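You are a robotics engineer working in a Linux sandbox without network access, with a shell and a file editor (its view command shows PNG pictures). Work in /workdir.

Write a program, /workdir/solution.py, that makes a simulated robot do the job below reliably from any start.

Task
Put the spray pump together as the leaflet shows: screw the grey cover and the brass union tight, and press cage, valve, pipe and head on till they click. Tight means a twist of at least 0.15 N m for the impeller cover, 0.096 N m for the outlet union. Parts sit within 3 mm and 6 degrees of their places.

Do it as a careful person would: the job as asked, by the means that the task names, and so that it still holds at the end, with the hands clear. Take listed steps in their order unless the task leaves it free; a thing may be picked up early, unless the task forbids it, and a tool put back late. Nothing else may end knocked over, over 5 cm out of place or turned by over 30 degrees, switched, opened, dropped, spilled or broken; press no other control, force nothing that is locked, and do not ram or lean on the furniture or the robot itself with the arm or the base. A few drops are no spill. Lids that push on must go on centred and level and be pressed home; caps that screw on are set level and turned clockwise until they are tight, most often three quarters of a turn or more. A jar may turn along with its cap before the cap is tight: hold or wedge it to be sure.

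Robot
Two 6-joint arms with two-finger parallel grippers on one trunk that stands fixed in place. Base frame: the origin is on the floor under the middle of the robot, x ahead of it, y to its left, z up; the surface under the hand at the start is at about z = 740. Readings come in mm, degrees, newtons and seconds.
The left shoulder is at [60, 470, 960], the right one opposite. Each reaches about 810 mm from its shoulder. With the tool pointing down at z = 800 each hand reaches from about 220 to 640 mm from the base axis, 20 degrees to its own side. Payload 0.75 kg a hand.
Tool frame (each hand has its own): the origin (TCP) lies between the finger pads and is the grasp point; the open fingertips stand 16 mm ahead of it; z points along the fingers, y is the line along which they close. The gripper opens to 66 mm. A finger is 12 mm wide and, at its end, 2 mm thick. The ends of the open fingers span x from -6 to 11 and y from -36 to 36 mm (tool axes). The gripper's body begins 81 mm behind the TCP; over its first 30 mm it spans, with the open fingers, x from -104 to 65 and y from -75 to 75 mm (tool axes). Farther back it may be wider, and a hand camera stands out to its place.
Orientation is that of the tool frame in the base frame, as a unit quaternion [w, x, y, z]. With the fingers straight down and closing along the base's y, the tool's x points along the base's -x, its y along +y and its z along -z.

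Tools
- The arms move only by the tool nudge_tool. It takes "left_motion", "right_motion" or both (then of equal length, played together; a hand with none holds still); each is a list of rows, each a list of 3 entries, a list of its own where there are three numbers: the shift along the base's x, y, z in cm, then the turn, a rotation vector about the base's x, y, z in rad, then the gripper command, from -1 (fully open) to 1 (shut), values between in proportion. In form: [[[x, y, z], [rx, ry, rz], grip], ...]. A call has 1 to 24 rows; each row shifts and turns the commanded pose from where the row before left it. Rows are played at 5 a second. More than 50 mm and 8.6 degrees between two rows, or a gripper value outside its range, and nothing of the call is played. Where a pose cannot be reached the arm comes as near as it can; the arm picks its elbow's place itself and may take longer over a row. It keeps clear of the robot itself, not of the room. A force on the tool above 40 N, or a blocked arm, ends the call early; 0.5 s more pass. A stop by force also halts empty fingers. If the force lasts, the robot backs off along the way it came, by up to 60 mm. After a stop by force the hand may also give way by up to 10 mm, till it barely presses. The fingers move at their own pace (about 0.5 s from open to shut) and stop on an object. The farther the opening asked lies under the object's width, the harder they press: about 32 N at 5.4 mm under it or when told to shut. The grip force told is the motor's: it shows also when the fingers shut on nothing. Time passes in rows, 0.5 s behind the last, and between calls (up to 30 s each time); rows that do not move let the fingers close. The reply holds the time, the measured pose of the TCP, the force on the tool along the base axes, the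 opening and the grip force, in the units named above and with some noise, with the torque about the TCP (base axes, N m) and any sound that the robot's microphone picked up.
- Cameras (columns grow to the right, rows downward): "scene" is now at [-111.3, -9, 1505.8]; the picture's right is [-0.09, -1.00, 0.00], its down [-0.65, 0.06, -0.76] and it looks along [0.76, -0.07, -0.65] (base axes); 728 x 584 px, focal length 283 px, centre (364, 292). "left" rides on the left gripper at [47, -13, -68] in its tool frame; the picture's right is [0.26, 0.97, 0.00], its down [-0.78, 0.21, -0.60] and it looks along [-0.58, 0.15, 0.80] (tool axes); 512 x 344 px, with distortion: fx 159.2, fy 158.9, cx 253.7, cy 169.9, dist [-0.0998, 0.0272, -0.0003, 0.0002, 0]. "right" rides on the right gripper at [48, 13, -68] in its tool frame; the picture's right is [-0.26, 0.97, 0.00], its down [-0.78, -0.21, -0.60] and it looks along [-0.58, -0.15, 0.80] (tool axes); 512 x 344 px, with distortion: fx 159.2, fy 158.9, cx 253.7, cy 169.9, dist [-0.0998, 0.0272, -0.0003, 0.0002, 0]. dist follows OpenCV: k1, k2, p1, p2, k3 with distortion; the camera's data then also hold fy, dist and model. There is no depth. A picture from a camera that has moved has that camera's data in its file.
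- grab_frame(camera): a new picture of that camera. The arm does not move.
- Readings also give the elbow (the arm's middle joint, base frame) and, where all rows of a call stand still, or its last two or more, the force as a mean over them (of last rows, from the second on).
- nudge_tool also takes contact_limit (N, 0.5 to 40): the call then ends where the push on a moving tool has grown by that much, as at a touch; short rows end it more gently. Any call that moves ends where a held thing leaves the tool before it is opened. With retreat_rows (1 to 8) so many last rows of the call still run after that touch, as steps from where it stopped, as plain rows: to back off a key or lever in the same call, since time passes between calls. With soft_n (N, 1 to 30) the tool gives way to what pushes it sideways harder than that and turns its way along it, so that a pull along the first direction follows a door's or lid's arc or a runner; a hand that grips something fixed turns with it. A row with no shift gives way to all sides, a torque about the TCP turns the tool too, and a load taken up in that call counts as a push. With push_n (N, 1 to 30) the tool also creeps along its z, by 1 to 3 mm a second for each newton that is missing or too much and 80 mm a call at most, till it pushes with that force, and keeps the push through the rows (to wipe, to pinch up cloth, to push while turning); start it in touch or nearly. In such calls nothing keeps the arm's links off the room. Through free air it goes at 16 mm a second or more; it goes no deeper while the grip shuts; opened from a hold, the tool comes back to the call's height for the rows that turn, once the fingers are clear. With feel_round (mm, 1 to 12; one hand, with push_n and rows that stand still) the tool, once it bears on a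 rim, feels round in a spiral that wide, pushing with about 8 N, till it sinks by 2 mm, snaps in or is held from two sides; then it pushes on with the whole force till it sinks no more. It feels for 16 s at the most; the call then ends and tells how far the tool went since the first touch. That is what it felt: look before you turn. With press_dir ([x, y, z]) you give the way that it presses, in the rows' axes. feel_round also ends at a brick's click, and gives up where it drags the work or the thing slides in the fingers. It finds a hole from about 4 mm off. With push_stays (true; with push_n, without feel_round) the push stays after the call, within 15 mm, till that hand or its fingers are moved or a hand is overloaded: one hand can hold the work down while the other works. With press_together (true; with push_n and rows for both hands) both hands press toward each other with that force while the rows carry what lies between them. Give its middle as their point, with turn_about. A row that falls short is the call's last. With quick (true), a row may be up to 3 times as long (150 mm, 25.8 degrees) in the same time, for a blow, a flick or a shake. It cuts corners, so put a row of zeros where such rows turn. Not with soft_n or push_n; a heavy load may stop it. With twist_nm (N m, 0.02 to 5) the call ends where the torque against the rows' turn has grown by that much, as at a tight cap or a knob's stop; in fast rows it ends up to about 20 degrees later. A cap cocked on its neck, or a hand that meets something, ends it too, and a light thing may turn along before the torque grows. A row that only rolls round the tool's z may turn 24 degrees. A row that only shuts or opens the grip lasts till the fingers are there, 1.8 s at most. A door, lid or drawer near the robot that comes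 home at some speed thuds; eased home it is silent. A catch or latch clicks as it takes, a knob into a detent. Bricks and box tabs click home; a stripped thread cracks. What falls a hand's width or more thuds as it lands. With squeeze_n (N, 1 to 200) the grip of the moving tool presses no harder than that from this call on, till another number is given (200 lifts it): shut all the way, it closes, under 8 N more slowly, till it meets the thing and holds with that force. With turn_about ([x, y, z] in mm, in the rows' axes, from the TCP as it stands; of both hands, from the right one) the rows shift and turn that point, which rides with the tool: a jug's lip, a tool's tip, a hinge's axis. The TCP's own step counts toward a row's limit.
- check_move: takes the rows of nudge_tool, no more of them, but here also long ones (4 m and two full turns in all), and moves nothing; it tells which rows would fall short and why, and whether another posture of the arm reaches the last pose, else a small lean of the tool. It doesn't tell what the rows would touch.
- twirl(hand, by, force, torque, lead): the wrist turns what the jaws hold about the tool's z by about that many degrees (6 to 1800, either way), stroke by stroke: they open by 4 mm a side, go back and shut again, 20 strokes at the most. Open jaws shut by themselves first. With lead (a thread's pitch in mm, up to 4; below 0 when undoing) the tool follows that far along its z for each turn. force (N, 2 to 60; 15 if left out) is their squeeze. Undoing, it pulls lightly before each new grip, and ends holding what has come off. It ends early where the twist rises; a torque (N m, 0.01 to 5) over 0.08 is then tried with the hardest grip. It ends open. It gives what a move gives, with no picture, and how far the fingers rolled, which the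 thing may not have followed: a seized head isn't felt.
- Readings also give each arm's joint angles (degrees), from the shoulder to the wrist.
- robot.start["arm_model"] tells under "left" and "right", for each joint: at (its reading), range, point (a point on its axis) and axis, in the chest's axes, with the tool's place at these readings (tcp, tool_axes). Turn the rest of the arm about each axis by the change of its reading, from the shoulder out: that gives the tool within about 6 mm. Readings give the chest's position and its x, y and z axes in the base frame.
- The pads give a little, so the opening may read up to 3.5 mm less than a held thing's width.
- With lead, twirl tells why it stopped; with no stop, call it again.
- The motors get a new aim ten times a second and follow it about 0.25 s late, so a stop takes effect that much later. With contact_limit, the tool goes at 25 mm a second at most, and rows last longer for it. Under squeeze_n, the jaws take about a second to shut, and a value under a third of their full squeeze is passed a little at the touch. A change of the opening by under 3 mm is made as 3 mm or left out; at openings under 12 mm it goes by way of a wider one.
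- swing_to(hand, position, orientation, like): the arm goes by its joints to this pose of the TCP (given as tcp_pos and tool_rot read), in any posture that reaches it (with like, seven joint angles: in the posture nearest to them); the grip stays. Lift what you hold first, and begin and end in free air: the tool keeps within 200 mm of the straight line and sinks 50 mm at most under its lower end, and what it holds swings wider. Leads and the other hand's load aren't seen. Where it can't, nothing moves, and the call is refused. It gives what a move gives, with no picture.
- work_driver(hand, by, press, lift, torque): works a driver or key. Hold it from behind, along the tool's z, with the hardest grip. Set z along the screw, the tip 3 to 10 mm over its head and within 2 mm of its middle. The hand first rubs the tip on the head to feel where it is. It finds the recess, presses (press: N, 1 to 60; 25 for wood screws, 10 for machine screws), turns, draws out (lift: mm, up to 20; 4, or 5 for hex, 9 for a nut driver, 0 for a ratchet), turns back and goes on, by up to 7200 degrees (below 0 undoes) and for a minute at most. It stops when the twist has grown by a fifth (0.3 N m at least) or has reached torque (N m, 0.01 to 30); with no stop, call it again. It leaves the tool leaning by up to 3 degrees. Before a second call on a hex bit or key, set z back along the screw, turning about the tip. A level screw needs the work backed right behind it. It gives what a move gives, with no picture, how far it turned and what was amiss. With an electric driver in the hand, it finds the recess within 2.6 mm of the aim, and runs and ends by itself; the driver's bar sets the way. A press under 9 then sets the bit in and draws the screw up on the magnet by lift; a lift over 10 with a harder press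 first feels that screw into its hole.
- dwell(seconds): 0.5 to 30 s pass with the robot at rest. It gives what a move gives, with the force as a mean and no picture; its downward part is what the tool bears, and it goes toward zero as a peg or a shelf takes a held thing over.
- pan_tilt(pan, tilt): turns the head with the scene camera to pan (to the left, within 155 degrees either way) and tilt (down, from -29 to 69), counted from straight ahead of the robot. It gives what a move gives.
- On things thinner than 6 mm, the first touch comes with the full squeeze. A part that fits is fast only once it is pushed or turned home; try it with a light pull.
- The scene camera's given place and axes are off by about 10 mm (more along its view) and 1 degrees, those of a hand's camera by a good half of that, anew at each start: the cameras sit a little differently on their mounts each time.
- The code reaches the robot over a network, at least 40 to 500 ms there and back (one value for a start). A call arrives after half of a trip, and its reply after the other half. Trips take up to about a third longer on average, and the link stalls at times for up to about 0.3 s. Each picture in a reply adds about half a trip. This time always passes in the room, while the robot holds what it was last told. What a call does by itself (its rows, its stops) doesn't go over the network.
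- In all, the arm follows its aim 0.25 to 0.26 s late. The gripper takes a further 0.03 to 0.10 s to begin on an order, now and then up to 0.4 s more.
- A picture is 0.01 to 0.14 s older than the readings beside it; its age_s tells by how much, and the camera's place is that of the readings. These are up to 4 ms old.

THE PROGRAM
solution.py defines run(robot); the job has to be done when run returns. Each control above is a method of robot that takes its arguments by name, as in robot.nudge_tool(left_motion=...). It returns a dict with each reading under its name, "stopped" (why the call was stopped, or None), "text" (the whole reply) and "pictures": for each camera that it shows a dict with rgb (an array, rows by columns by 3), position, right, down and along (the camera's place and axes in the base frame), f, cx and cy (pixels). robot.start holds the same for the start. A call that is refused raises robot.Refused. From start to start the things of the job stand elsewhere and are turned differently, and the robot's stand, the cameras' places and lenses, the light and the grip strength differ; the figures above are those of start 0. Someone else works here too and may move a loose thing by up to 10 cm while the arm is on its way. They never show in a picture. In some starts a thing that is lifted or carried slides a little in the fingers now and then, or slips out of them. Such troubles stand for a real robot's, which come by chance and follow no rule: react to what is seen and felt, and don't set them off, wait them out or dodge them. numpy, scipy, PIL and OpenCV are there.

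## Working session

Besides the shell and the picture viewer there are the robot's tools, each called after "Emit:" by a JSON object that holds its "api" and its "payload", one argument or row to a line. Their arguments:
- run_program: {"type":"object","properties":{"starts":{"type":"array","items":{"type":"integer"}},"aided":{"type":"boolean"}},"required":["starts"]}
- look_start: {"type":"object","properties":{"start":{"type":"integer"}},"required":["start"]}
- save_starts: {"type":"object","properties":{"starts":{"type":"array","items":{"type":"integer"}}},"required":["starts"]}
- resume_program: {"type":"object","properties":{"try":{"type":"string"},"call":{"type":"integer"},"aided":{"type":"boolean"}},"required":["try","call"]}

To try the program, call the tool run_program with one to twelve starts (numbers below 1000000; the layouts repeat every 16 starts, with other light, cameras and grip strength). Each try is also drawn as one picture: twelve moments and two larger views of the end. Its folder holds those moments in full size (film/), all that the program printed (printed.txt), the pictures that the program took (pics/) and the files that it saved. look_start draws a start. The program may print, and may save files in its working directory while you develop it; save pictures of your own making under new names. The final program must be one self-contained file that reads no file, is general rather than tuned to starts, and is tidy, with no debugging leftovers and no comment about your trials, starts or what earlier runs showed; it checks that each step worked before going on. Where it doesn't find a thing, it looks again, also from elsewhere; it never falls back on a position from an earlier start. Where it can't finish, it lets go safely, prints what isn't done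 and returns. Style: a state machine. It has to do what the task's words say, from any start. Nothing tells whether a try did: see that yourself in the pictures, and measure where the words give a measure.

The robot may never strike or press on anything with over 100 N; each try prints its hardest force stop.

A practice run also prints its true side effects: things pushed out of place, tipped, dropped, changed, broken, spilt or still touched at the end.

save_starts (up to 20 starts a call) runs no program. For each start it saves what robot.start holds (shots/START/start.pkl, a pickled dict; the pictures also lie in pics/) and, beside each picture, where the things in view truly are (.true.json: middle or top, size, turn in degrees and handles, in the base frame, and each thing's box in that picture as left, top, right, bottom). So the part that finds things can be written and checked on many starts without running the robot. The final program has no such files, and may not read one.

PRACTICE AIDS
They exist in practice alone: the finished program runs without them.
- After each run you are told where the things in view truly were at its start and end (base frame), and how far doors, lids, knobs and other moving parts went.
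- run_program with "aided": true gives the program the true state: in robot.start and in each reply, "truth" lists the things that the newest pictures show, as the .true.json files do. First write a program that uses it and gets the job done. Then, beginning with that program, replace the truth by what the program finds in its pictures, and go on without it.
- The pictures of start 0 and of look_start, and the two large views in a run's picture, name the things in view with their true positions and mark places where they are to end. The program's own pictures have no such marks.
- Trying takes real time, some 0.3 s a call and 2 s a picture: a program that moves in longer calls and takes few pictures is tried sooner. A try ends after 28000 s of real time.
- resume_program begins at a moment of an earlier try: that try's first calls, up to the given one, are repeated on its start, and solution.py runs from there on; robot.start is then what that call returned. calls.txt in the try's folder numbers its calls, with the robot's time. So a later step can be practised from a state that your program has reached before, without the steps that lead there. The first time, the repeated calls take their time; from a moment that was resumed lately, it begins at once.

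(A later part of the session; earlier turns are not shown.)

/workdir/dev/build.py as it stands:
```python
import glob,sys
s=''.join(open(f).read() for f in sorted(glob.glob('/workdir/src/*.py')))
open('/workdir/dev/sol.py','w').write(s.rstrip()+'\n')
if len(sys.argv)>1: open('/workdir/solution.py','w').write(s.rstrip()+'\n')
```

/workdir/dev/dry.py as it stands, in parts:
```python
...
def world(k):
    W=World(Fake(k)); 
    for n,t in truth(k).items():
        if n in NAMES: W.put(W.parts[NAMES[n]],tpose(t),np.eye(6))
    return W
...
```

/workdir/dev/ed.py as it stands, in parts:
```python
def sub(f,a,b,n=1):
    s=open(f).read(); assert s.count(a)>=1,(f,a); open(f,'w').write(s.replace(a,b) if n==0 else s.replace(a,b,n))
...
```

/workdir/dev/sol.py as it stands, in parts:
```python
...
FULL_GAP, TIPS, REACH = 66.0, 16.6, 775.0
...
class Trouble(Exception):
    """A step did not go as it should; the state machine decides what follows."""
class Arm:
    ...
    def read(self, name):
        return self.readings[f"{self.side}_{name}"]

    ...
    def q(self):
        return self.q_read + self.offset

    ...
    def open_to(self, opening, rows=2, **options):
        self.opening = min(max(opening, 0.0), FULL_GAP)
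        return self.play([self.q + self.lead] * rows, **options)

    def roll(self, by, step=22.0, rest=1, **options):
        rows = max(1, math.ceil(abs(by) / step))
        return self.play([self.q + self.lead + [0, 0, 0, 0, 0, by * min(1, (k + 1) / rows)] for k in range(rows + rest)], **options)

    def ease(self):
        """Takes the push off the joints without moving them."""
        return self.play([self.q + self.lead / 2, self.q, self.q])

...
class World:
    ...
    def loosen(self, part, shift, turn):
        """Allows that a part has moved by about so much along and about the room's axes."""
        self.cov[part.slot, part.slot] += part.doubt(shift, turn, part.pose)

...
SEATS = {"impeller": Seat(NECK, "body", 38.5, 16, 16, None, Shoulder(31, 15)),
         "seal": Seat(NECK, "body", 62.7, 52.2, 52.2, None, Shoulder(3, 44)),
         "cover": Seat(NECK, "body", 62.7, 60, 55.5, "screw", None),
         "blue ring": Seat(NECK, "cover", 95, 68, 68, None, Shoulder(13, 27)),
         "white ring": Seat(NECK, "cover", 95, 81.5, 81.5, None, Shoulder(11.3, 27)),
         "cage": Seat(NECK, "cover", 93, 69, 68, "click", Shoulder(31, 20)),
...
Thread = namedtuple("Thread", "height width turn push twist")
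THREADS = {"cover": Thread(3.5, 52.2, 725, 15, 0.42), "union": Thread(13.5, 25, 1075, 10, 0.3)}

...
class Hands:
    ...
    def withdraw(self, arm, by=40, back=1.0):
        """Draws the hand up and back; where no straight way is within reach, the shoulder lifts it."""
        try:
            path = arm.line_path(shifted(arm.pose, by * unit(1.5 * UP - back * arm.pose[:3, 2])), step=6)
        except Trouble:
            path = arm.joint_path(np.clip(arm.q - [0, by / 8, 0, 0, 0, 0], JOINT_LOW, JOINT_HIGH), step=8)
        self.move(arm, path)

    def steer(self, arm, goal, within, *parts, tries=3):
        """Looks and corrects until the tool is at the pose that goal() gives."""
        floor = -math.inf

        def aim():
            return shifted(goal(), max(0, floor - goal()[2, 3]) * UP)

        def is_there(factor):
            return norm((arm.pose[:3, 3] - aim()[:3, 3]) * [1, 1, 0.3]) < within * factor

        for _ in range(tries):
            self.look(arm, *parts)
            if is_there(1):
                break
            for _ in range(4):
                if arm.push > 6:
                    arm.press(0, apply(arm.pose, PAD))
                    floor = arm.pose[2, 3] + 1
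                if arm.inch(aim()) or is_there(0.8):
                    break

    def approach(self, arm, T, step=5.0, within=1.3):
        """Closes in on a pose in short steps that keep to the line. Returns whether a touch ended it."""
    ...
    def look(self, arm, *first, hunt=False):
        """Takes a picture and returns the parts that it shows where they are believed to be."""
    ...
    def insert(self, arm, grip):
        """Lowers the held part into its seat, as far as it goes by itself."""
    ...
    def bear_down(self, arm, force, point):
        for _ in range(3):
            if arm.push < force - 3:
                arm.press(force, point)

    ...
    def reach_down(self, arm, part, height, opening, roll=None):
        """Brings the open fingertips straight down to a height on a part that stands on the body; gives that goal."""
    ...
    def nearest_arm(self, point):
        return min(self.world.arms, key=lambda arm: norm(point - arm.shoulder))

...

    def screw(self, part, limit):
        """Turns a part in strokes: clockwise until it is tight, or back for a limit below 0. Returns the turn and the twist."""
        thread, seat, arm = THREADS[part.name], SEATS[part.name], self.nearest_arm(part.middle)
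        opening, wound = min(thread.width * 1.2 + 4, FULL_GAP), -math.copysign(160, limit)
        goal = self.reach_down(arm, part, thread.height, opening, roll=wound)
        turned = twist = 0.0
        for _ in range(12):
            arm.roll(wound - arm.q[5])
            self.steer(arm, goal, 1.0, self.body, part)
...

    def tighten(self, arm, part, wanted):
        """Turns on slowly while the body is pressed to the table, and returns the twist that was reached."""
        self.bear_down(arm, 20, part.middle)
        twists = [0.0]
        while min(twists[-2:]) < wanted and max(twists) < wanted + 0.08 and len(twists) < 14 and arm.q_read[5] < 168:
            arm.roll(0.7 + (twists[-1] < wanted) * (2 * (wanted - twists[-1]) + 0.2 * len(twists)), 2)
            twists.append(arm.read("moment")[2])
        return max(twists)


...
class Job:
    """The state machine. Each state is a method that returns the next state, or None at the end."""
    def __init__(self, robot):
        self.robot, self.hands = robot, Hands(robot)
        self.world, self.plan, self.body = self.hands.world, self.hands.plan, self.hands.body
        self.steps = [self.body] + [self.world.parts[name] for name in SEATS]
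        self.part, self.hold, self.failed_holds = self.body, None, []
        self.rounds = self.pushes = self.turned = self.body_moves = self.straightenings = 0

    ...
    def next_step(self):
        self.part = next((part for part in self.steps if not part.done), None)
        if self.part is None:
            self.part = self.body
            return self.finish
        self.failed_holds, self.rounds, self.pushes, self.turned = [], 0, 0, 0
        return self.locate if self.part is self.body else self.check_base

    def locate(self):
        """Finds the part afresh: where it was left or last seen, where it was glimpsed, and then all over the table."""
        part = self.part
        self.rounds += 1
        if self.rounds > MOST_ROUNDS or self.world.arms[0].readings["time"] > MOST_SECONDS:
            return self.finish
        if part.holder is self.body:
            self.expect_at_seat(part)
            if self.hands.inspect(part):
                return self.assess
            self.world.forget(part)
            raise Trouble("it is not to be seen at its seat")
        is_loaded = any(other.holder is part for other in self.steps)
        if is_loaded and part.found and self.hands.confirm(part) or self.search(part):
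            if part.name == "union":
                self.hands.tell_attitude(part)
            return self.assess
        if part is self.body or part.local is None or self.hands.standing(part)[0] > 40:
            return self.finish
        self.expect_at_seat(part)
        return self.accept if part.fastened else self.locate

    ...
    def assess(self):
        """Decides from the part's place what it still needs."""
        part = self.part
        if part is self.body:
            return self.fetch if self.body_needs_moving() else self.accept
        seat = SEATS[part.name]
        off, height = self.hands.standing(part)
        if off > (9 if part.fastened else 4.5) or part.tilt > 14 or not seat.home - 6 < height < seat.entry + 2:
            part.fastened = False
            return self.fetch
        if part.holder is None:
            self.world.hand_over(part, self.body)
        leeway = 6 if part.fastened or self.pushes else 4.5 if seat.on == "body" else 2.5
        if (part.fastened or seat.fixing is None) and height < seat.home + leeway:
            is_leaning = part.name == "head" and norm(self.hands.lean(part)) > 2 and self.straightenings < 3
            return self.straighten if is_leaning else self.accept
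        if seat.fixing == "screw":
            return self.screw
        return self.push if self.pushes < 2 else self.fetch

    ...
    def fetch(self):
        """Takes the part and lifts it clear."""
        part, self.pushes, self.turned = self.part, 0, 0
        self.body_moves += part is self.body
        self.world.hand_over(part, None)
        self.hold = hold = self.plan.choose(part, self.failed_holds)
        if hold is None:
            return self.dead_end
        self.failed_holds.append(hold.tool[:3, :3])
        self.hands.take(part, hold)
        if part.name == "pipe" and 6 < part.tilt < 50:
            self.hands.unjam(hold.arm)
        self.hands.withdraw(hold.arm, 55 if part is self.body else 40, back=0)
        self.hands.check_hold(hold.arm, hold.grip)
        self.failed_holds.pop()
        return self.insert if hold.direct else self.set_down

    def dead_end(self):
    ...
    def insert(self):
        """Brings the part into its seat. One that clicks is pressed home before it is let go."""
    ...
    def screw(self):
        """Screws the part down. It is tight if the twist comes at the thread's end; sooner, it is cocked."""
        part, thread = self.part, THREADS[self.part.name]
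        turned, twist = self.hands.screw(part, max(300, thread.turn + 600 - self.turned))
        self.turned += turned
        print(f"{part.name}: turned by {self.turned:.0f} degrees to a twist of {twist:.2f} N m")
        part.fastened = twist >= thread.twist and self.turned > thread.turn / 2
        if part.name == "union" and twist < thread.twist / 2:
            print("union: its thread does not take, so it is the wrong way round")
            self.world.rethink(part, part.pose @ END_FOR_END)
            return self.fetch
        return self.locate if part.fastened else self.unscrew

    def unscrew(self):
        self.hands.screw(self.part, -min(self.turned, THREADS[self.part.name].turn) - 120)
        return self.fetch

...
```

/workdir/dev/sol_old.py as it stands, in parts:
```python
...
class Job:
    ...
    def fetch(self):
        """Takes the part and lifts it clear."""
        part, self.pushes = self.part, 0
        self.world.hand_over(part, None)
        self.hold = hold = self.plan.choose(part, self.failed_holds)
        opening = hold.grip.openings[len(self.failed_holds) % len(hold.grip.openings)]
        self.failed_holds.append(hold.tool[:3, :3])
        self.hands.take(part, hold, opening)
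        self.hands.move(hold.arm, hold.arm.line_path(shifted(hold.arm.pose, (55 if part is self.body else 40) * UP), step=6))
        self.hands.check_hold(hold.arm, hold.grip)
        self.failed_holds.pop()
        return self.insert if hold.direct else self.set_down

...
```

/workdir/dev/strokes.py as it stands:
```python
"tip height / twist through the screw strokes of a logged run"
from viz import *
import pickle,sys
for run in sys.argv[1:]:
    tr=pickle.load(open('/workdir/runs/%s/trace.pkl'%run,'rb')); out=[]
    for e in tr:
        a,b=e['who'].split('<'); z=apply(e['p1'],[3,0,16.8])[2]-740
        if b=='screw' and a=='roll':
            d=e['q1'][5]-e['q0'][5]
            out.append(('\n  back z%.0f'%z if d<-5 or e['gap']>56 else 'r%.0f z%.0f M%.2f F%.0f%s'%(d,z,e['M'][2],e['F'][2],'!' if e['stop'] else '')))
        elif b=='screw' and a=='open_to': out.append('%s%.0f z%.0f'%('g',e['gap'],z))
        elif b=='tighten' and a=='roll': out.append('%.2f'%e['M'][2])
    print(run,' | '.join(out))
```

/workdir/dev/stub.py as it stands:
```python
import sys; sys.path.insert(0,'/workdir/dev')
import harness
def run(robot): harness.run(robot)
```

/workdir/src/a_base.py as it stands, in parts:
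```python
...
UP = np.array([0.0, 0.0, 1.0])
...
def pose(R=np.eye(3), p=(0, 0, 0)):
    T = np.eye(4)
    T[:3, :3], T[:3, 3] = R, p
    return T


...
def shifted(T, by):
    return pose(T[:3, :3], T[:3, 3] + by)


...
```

```bash
cd /workdir && grep -n -A4 '"body"\|"cover"\|"union"' src/c_shapes.py | cut -c1-200 | head -50; grep -n -B2 -A28 "^class Part" src/*.py | cut -c1-190; grep -n "GRIPS" src/*.py | cut -c1-190; cat dev/ed.py
```

```text
136:    "body": [tube(16.4, 19.4, 48, 62.5, x=NECK), tube(6.5, 11.8, 6.5, 55, x=OUTLET),
137-             turned((13.2, 5.1), (13.2, 9), half=(50.6, 22.7)),
138-             turned((11.2, 6.5), (11.2, 50.9), x=NECK, half=(17.75, 17.75)),
139-             turned((2, 6.5), (2, 48), x=20, half=(14, 5.2))],
140-    "impeller": [turned((7.7, 0), (7.7, 24.6)), turned((15.1, 24.4), (15.1, 24.9)),
--
143:    "cover": [turned((26.2, 0), (26.2, 11.5), (8.7, 11.5), (8.7, 39.4))],
144-    "blue ring": [tube(9.3, 20.7, 0, 12.9)],
145-    "white ring": [tube(9.6, 21.0, 0, 11.2)],
146-    "cage": [Solid([(0, 0), (24.8, 0), (24.8, 30.1), (0, 32)])],
147:    "union": [turned((5.2, 0), (6.2, 9), (12.5, 9), (12.5, 21.3), (5.8, 21.3), (5.8, 31.2), (5.2, 34))],
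148-    "valve": [Solid([(0, 12), (7.2, 12), (7.2, 0), (10.5, 0), (10.5, 16), (10.6, 16), (10.6, 21.2), (10.5, 28),
149-                     (5.3, 28), (5.3, 38.4), (4.3, 40), (0, 40)])],
150-    "pipe": [turned((8.5, 0), (8.5, 56), (4.4, 56), (4.4, 66.2), (3.5, 68))],
151-    "head": [Solid([(0, 12), (5.8, 12), (5.8, 0), (8.1, 0), (8.1, 21), (18.9, 21), (18.9, 28.7), (13, 30), (0, 30)])],
--
161:LOOKS = {"body": Look("grey", -1.1, (0,), 0), "impeller": Look("grey", 0.0, (0, 74)), "seal": Look("red", -0.3, (0,)),
162:         "cover": Look("grey", 0.0, (0, 122)), "blue ring": Look("blue", -0.7, (0,)), "white ring": Look("grey", 0.3, (0,)),
163:         "cage": Look("grey", -1.0, (0, 90, 180)), "union": Look("yellow", -0.6, (90, 51, 122, 0, 180)),
164-         "valve": Look("teal", -0.3, (0, 90)), "pipe": Look("grey", 0.1, (0, 90), 0), "head": Look("yellow", -0.1, (0, 62, 180))}
src/e_world.py-15-
src/e_world.py-16-
src/e_world.py:17:class Part:
src/e_world.py-18-    """A part of the pump. Its place is kept relative to its holder: an arm, the pump's body or the room (None)."""
src/e_world.py-19-
src/e_world.py-20-    def __init__(self, name, slot):
src/e_world.py-21-        self.name, self.slot, self.solids = name, slot, SHAPES[name]
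src/e_world.py-22-        self.height = max(solid.high for solid in self.solids)
src/e_world.py-23-        self.rims = np.concatenate([solid.rims.reshape(-1, 3) for solid in self.solids])
src/e_world.py-24-        self.tint, self.shade, self.rests, self.least_share = LOOKS[name]
src/e_world.py-25-        self.holder, self.local = None, None
src/e_world.py-26-        self.found, self.guesses, self.dead_ends = False, [], []
src/e_world.py-27-        self.fastened = self.done = False
src/e_world.py-28-
src/e_world.py-29-    @property
src/e_world.py-30-    def rides(self):
src/e_world.py-31-        """Whether the part has become one with the body."""
src/e_world.py-32-        return self.done and self.holder is not None
src/e_world.py-33-
src/e_world.py-34-    @property
src/e_world.py-35-    def pose(self):
src/e_world.py-36-        return self.local if self.holder is None else self.holder.pose @ self.local
src/e_world.py-37-
src/e_world.py-38-    @property
src/e_world.py-39-    def axis(self):
src/e_world.py-40-        return self.pose[:3, 2]
src/e_world.py-41-
src/e_world.py-42-    def point(self, height, x=0.0):
src/e_world.py-43-        return apply(self.pose, [x, 0, height])
src/e_world.py-44-
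src/e_world.py-45-    @property
src/f_plan.py:9:GRIPS = {"body": [Grip(60.5, 38.4, x=NECK), Grip(63.5, 52.2, x=NECK)],
src/f_plan.py:168:        grips = [GRIPS["body"][self.world.parts["cover"].done]] if part.name == "body" else GRIPS[part.name]
src/g_skills.py:434:        arm, grip = self.nearest_arm(part.middle), GRIPS[part.name][0]
def sub(f,a,b,n=1):
    s=open(f).read(); assert s.count(a)>=1,(f,a); open(f,'w').write(s.replace(a,b) if n==0 else s.replace(a,b,n))
S='/workdir/src/'; P=S+'f_plan.py'; G=S+'g_skills.py'; W=S+'e_world.py'; X=S+'e_x_find.py'; J=S+'h_job.py'; A=S+'a_base.py'; B=S+'b_arm.py'; C=S+'c_shapes.py'; D=S+'d_sight.py'
```

```bash
cd /workdir && cat > solution.py <<'EOF'
def run(robot):
    print({k: v for k, v in robot.start.items() if k.startswith(("left", "stopped", "time"))})
    r = robot.grab_frame(camera="left")
    print([t for t in r.get("truth", []) if "cover" in t["name"] or "body" in t["name"]])
    for by in (-3, -3, 3, 3, 3, 3, 3):
        r = robot.nudge_tool(left_motion=[[[0, 0, 0], [0, 0, -by / 57.3], 1], [[0, 0, 0], [0, 0, 0], 1]])
        print(by, r["left_moment"], r["left_wrist_force"], r["left_tcp_pos"], r["left_joint angles"][6], r["left_finger_gap"])
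    robot.grab_frame(camera="left")
EOF
```

```text
(no output)
```

Emit:
{"api": "resume_program", "payload": {
  "try": "086_start172",
  "call": 347,
  "aided": true
}}

```text
start 172: the program ran to its end; ended at 632 s after 9 calls; force stops 0; side effects: pu cover is still touched; picture: runs/087_start172/film.png
truly, at the start (base frame, mm): pump body middle [509.0, -56.0, 771.0], turned 177.0 degrees; impeller middle [557.0, 130.0, 774.0], turned -93.0 degrees; seal ring middle [517.0, 186.0, 763.0], turned -90.0 degrees; coarse filter ring middle [625.0, 163.0, 756.0], turned -165.0 degrees; fine filter ring middle [653.0, 267.0, 752.0], turned -89.0 degrees; impeller cover middle [466.0, 280.0, 767.0], turned -116.0 degrees; filter cage middle [573.0, 277.0, 765.0], turned 178.0 degrees; outlet union middle [420.0, -415.0, 753.0], turned -130.0 degrees; check valve middle [552.0, -189.0, 760.0], turned -120.0 degrees; riser pipe middle [597.0, -211.0, 783.0], turned -90.0 degrees; spray head middle [538.0, -314.0, 764.0], turned -139.0 degrees; filter board middle [559.0, 186.0, 752.0], turned -90.0 degrees; riser board middle [559.0, -249.0, 750.0], turned -90.0 degrees
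truly, at the end (base frame, mm): pump body middle [306.0, 2.0, 771.0], turned -83.0 degrees; impeller middle [304.0, 24.0, 781.0], turned -120.0 degrees; coarse filter ring middle [626.0, 162.0, 756.0], turned -164.0 degrees; fine filter ring middle [655.0, 267.0, 752.0], turned -89.0 degrees; impeller cover middle [303.0, 24.0, 816.0], turned -147.0 degrees; filter cage middle [574.0, 277.0, 765.0], turned 178.0 degrees; outlet union middle [420.0, -415.0, 753.0], turned -130.0 degrees; check valve middle [552.0, -189.0, 760.0], turned -120.0 degrees; riser pipe middle [597.0, -211.0, 783.0], turned -90.0 degrees; spray head middle [538.0, -314.0, 764.0], turned -139.0 degrees; riser board middle [559.0, -249.0, 750.0], turned -90.0 degrees; filter board middle [560.0, 184.0, 752.0], turned -90.0 degrees
{'stopped': 'stopped in row 21 (left hand): the torque grew by the amount asked; the commanded pose is now the measured one', 'time': 622.9, 'left_tcp_pos': [307.9, 31.5, 811.3], 'left_tool_rot': [-0.03, 0.989, -0.147, 0.002], 'left_wrist_force': [0.2, -0.2, 4.2], 'left_moment': [0.1, 0.01, -0.1], 'left_finger_gap': 50.5, 'left_grip_force': 30.7, 'left_joint angles': [61.4, 41.7, 0.0, 74.8, -2.4, 66.1, -134.5], 'left_elbow': [176.9, 255.8, 1144.0], "left joints allow a turn about the tool's z of": [40.0, -310.0], 'stopped in row 21 (left hand)': 'the torque grew by the amount asked; the commanded pose is now the measured one'}
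[{'name': 'pump body', 'centre': [305.0, 2.0, 771.0], 'size': [128.0, 72.0, 63.0], 'yaw': -83.0, 'tilt': 0, 'foot_top_z': [740.0, 803.0]}, {'name': 'impeller cover', 'centre': [302.0, 24.0, 816.0], 'size': [52.0, 52.0, 40.0], 'yaw': -139.0, 'tilt': 0, 'foot_top_z': [796.0, 836.0]}]
-3 [0.02, 0.08, -0.07] [0.8, 0.7, 0.8] [307.9, 31.6, 811.4] -131.8 50.5
-3 [0.03, 0.02, -0.05] [0.1, 1.4, -0.3] [307.4, 31.5, 811.6] -128.8 50.5
3 [0.08, 0.05, 0.1] [1.5, -1.2, 0.1] [307.9, 31.1, 811.8] -130.9 50.5
3 [-0.14, -0.07, 0.08] [-0.6, 1.7, 0.4] [307.8, 31.6, 811.6] -133.6 50.5
3 [-0.34, -0.01, 0.09] [-1.1, 2.4, -0.2] [308.6, 31.5, 811.2] -136.8 50.5
3 [-0.19, -0.11, 0.07] [-0.5, -0.4, -0.4] [309.0, 31.4, 811.1] -139.5 50.5
3 [0.26, 0.11, 0.08] [1.7, -3.8, 5.0] [309.0, 31.4, 811.0] -142.4 50.5
```

```bash
cd /workdir/dev && cat > e88.py <<'EOF'
from ed import *
s=open(G).read()
a=s.index("    def screw(self, part, limit):"); b=s.index("    def tighten(self")
s=s[:a]+'''    def screw(self, part, until):
        """Turns a part in strokes till it is tight or its turns add up to an angle, which may lie back. Returns the twist."""
        thread, seat, arm = THREADS[part.name], SEATS[part.name], self.nearest_arm(part.middle)
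        opening, way = min(thread.width * 1.2 + 4, FULL_GAP), math.copysign(1, until - part.turned)
        goal = self.reach_down(arm, part, thread.height, opening, roll=-160 * way)
        for _ in range(12):
            self.steer(arm, goal, 1.0, self.body, part)
            arm.open_to(0)
            if abs(arm.gap - thread.width) > 4:
                arm.open_to(opening)
                raise Trouble("the fingers do not close on it")
            stroke, twist = self.stroke(arm, part, until - part.turned)
            part.turned += stroke
            arm.ease()
            arm.open_to(opening)
            height = np.clip(part.local[2, 3] - stroke / thread.turn * (seat.stop - seat.home), seat.home, seat.stop)
            part.local = shifted(part.local, (height - part.local[2, 3]) * UP)
            self.world.loosen(part, [0.3, 0.3, 1], 1)
            self.world.loosen(self.body, [2, 2, 0], 2.5)
            # A twist that comes before the thread's end counts only if a new grip meets it again.
            is_tight = twist >= thread.twist and (stroke < 45 or part.turned > 0.9 * thread.turn)
            if is_tight or (until - part.turned) * way < 20:
                break
            # The hand sinks as it lets go, and low fingers would take the body along on their way back.
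            self.rise(arm, goal(5)[2, 3])
            arm.roll(-160 * way - arm.q[5])
            self.look(arm, self.body, part)
            self.approach(arm, goal(), step=4)
        self.withdraw(arm)
        return twist

    def stroke(self, arm, part, left):
        """Turns the gripped part as far as the wrist goes, pressing so that the body stays. Returns the turn and the twist."""
        thread, start, twist = THREADS[part.name], arm.q[5], 0.0
        for _ in range(3):
            self.bear_down(arm, thread.push, part.middle)
            if left < 0:
                arm.roll(np.clip(left - arm.q[5] + start, -100, 0), 8)
            elif arm.roll(100, 5, twist_nm=0.16) or arm.read("moment")[2] > 0.22:
                twist = self.tighten(arm, part, thread.twist)
                break
        return arm.q[5] - start, twist

'''+s[b:]
open(G,'w').write(s)
sub(G,'''    def steer(self, arm, goal''','''    def rise(self, arm, height):
        """Lifts the tool straight up until it reads that high."""
        for _ in range(3):
            if arm.pose[2, 3] < height - 2:
                self.withdraw(arm, height - arm.pose[2, 3], back=0)

    def steer(self, arm, goal''')
sub(W,"        self.fastened = self.done = False\n","        self.fastened, self.done, self.turned = False, False, 0.0\n")
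sub(J,"self.rounds = self.pushes = self.turned = self.body_moves","self.rounds = self.pushes = self.body_moves")
sub(J,"self.failed_holds, self.rounds, self.pushes, self.turned = [], 0, 0, 0","self.failed_holds, self.rounds, self.pushes = [], 0, 0")
sub(J,"part, self.pushes, self.turned = self.part, 0, 0","part, self.pushes = self.part, 0")
sub(J,"        self.failed_holds.pop()\n","        self.failed_holds.pop()\n        part.turned = 0.0\n")
sub(J,'''        turned, twist = self.hands.screw(part, max(300, thread.turn + 600 - self.turned))
        self.turned += turned
        print(f"{part.name}: turned by {self.turned:.0f} degrees to a twist of {twist:.2f} N m")
        part.fastened = twist >= thread.twist and self.turned > thread.turn / 2
''','''        twist = self.hands.screw(part, max(part.turned + 300, thread.turn + 600))
        print(f"{part.name}: turned by {part.turned:.0f} degrees to a twist of {twist:.2f} N m")
        part.fastened = twist >= thread.twist and part.turned > thread.turn / 2
''')
sub(J,"self.hands.screw(self.part, -min(self.turned, THREADS[self.part.name].turn) - 120)","self.hands.screw(self.part, min(self.part.turned, max(0, self.part.turned - THREADS[self.part.name].turn)) - 120)")
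sub(J,"if off > (9 if part.fastened else 4.5) or","if off > (9 if part.fastened or part.turned > 200 else 4.5) or")
sub(P,"Thread(3.5, 52.2, 725, 15, 0.42)","Thread(4, 52.2, 725, 15, 0.42)")
EOF
python3 e88.py && cd .. && grep -n "\.turned" src/*.py | cut -c1-170 && python3 dev/build.py && cat > dev/stub_cover.py <<'EOF'
import sys; sys.path.insert(0,'/workdir/dev')
import harness, sol
def run(robot):
    init=sol.Job.__init__
    def short(J,rb): init(J,rb); J.steps=J.steps[:4]
    sol.Job.__init__=short
    harness.run(robot)
EOF
cp dev/stub_cover.py solution.py; sed -i "s/if b=='screw' and a=='roll'/if b in('screw','stroke') and a=='roll'/" dev/strokes.py; grep -n "^from\|^import" dev/viz.py
```

```text
src/e_world.py:27:        self.fastened, self.done, self.turned = False, False, 0.0
src/g_skills.py:453:        opening, way = min(thread.width * 1.2 + 4, FULL_GAP), math.copysign(1, until - part.turned)
src/g_skills.py:461:            stroke, twist = self.stroke(arm, part, until - part.turned)
src/g_skills.py:462:            part.turned += stroke
src/g_skills.py:470:            is_tight = twist >= thread.twist and (stroke < 45 or part.turned > 0.9 * thread.turn)
src/g_skills.py:471:            if is_tight or (until - part.turned) * way < 20:
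src/h_job.py:116:        if off > (9 if part.fastened or part.turned > 200 else 4.5) or part.tilt > 14 or not seat.home - 6 < height < seat.entry + 2:
src/h_job.py:151:        part.turned = 0.0
src/h_job.py:192:        twist = self.hands.screw(part, max(part.turned + 300, thread.turn + 600))
src/h_job.py:193:        print(f"{part.name}: turned by {part.turned:.0f} degrees to a twist of {twist:.2f} N m")
src/h_job.py:194:        part.fastened = twist >= thread.twist and part.turned > thread.turn / 2
src/h_job.py:202:        self.hands.screw(self.part, min(self.part.turned, max(0, self.part.turned - THREADS[self.part.name].turn)) - 120)
1:import sys; sys.path.insert(0,'/workdir/dev')
2:from sol import *
3:from mont import mont
```

```bash
cd /workdir/dev && python3 - <<'EOF'
from ed import *
sub(J,"        self.hands.screw(self.part, min(self.part.turned, max(0, self.part.turned - THREADS[self.part.name].turn)) - 120)\n",
"        part = self.part\n        self.hands.screw(part, part.turned - np.clip(part.turned, 0, THREADS[part.name].turn) - 120)\n")
sub(J,"        if off > (9 if part.fastened or part.turned > 200 else 4.5) or part.tilt","        is_caught = part.fastened or part.turned > 200\n        if off > (9 if is_caught else 4.5) or part.tilt")
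EOF
cd .. && python3 dev/build.py && awk '{ if (length($0)>132) print FILENAME": "FNR": "length($0) }' src/*.py; python3 -m pyflakes dev/sol.py 2>&1 | head; cp dev/stub.py solution.py
```

```text
python3.13: No module named pyflakes
```

Emit:
{"api": "run_program", "payload": {
  "starts": [171,172],
  "aided": true
}}

```text
start 171: the program ran to its end; ended at 1799 s after 1135 calls; force stops 0; side effects: none; picture: runs/088_start171/film.png
truly, at the start (base frame, mm): pump body middle [587.0, -41.0, 771.0], turned -39.0 degrees; impeller middle [546.0, 79.0, 774.0], turned 28.0 degrees; seal ring middle [509.0, 177.0, 763.0], turned -87.0 degrees; coarse filter ring middle [631.0, 65.0, 756.0], turned 171.0 degrees; fine filter ring middle [630.0, 198.0, 755.0], turned -1.0 degrees; impeller cover middle [505.0, 260.0, 769.0], turned -87.0 degrees; filter cage middle [587.0, 290.0, 765.0], turned 32.0 degrees; outlet union middle [608.0, -240.0, 762.0], turned -89.0 degrees; check valve middle [633.0, -317.0, 753.0], turned 3.0 degrees; riser pipe middle [585.0, -196.0, 783.0], turned -78.0 degrees; spray head middle [486.0, -166.0, 755.0], turned -80.0 degrees; riser board middle [556.0, -241.0, 750.0], turned -78.0 degrees; filter board middle [551.0, 179.0, 752.0], turned -87.0 degrees; pump leaflet middle [795.0, -122.0, 873.0], turned -90.0 degrees
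truly, at the end (base frame, mm): pump body middle [321.0, -3.0, 771.0], turned -84.0 degrees; seal ring middle [319.0, 19.0, 794.0], turned -136.0 degrees; coarse filter ring middle [319.0, 19.0, 815.0], turned 118.0 degrees; fine filter ring middle [318.0, 18.0, 828.0], turned -13.0 degrees; impeller cover middle [318.0, 19.0, 815.0], turned -133.0 degrees; filter cage middle [318.0, 19.0, 824.0], turned -12.0 degrees; outlet union middle [325.0, -46.0, 804.0], turned -131.0 degrees; check valve middle [325.0, -46.0, 829.0], turned 7.0 degrees; riser pipe middle [325.0, -46.0, 871.0], turned -45.0 degrees; spray head middle [325.0, -46.0, 909.0], turned -50.0 degrees; riser board middle [554.0, -242.0, 750.0], turned -78.0 degrees; filter board middle [543.0, 185.0, 752.0], turned -89.0 degrees
body: the right arm was stopped (stopped in row 7 (right hand): the held thing left the tool; the commanded pose is now the measured one)
body: the left arm was stopped (stopped in row 11 (left hand): the held thing left the tool; the commanded pose is now the measured one)
cover: turned by 743 degrees to a twist of 0.61 N m
union: turned by 1098 degrees to a twist of 0.36 N m
The pump is put together.

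start 172: the program ran to its end; ended at 2052 s after 1179 calls; force stops 0; side effects: none; picture: runs/088_start172/film.png
truly, at the start (base frame, mm): pump body middle [509.0, -56.0, 771.0], turned 177.0 degrees; impeller middle [557.0, 130.0, 774.0], turned -93.0 degrees; seal ring middle [517.0, 186.0, 763.0], turned -90.0 degrees; coarse filter ring middle [625.0, 163.0, 756.0], turned -165.0 degrees; fine filter ring middle [653.0, 267.0, 752.0], turned -89.0 degrees; impeller cover middle [466.0, 280.0, 767.0], turned -116.0 degrees; filter cage middle [573.0, 277.0, 765.0], turned 178.0 degrees; outlet union middle [420.0, -415.0, 753.0], turned -130.0 degrees; check valve middle [552.0, -189.0, 760.0], turned -120.0 degrees; riser pipe middle [597.0, -211.0, 783.0], turned -90.0 degrees; spray head middle [538.0, -314.0, 764.0], turned -139.0 degrees; filter board middle [559.0, 186.0, 752.0], turned -90.0 degrees; riser board middle [559.0, -249.0, 750.0], turned -90.0 degrees
truly, at the end (base frame, mm): pump body middle [305.0, 1.0, 771.0], turned -86.0 degrees; impeller cover middle [303.0, 23.0, 815.0], turned 175.0 degrees; filter cage middle [303.0, 23.0, 824.0], turned 119.0 degrees; outlet union middle [308.0, -42.0, 804.0], turned 155.0 degrees; check valve middle [308.0, -42.0, 829.0], turned 9.0 degrees; riser pipe middle [308.0, -42.0, 871.0], turned -62.0 degrees; spray head middle [308.0, -42.0, 909.0], turned -89.0 degrees; riser board middle [556.0, -248.0, 750.0], turned -90.0 degrees; filter board middle [555.0, 186.0, 752.0], turned -89.0 degrees
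cover: turned by 726 degrees to a twist of 0.59 N m
blue ring: it is not to be seen in the hand
blue ring: it is not to be seen in the hand
blue ring: it is not to be seen at its seat
union: turned by 1110 degrees to a twist of 0.41 N m
The pump is put together.
```

```bash
cd /workdir/dev; python3 strokes.py 088_start171 088_start172 | cut -c1-200; ls -la --time-style=full-iso ../runs/088_start171 | head -30 | awk '{print $7,$9}' | cut -c1-8,19-; nproc; uptime
```

```text
088_start171 g51 z65 | r99 z63 M0.06 F17 | r100 z62 M0.10 F11 | r100 z60 M0.09 F16 | g66 z60 | 
  back z70 | g51 z63 | r100 z62 M0.07 F12 | r101 z61 M0.10 F11 | r100 z60 M0.04 F17 | g66 z60 | 
  back z67 | g51 z60 | r99 z58 M0.07 F14 | r44 z57 M0.01 F7! | 0.61 | g66 z57 | g24 z66 | r100 z65 M0.07 F12 | r100 z64 M0.03 F8 | r99 z63 M0.08 F10 | g34 z64 | 
  back z70 | g24 z63 | r100 z62 M0.10 F8 | r100 z61 M0.09 F9 | r100 z61 M0.08 F6 | g34 z61 | 
  back z69 | g24 z63 | r100 z62 M0.06 F8 | r100 z61 M0.09 F7 | r100 z61 M0.05 F8 | g34 z61 | 
  back z68 | g24 z61 | r100 z60 M0.07 F6 | r94 z59 M-0.06 F7! | 0.22 | 0.28 | 0.33 | 0.36 | g34 z54
088_start172 g51 z64 | r99 z63 M0.08 F12 | r100 z61 M0.06 F14 | r100 z59 M0.06 F13 | g66 z59 | 
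  back z70 | g51 z62 | r99 z61 M0.09 F16 | r100 z59 M0.12 F15 | r100 z58 M0.08 F11 | g66 z58 | 
  back z67 | g51 z59 | r100 z59 M0.06 F12 | r27 z58 M0.06 F8! | 0.59 | g66 z53 | g25 z64 | r101 z63 M0.06 F10 | r100 z62 M0.09 F10 | r100 z61 M0.06 F10 | g35 z61 | 
  back z71 | g24 z65 | r100 z64 M0.07 F10 | r100 z63 M0.10 F7 | r100 z62 M0.10 F7 | g34 z62 | 
  back z70 | g25 z62 | r100 z61 M0.06 F11 | r100 z61 M0.06 F9 | r100 z60 M0.11 F8 | g34 z60 | 
  back z67 | g25 z60 | r100 z59 M0.03 F6 | r100 z58 M0.26 F9 | 0.19 | 0.14 | 0.16 | 0.24 | 0.24 | 0.34 | 0.41 | g34 z56
 
19:08:36 .
18:21:45 ..
00:00:00 calls.txt
19:02:45 ck_1008.pkl
19:05:27 ck_1075.pkl
19:07:52 ck_1132.pkl
18:27:18 ck_183.pkl
18:29:41 ck_251.pkl
18:23:23 ck_29.pkl
18:35:14 ck_387.pkl
18:38:05 ck_481.pkl
18:39:46 ck_533.pkl
18:43:20 ck_616.pkl
18:58:12 ck_880.pkl
18:25:14 ck_99.pkl
19:08:36 film
00:00:00 film.png
19:07:58 log.pkl
19:07:52 log.txt
19:07:51 pics
19:07:58 printed.txt
18:21:45 solution.py
19:07:58 trace.pkl
2
 19:12:57 up 12:28,  0 users,  load average: 0.14, 0.09, 0.09
```

```bash
cd /workdir && python3 dev/build.py x && cp solution.py dev/final_089.py && rm -rf src_089 && cp -r src src_089 && python3 -c "import ast;ast.parse(open('solution.py').read())" && wc -l solution.py
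```

```text
2223 solution.py
```

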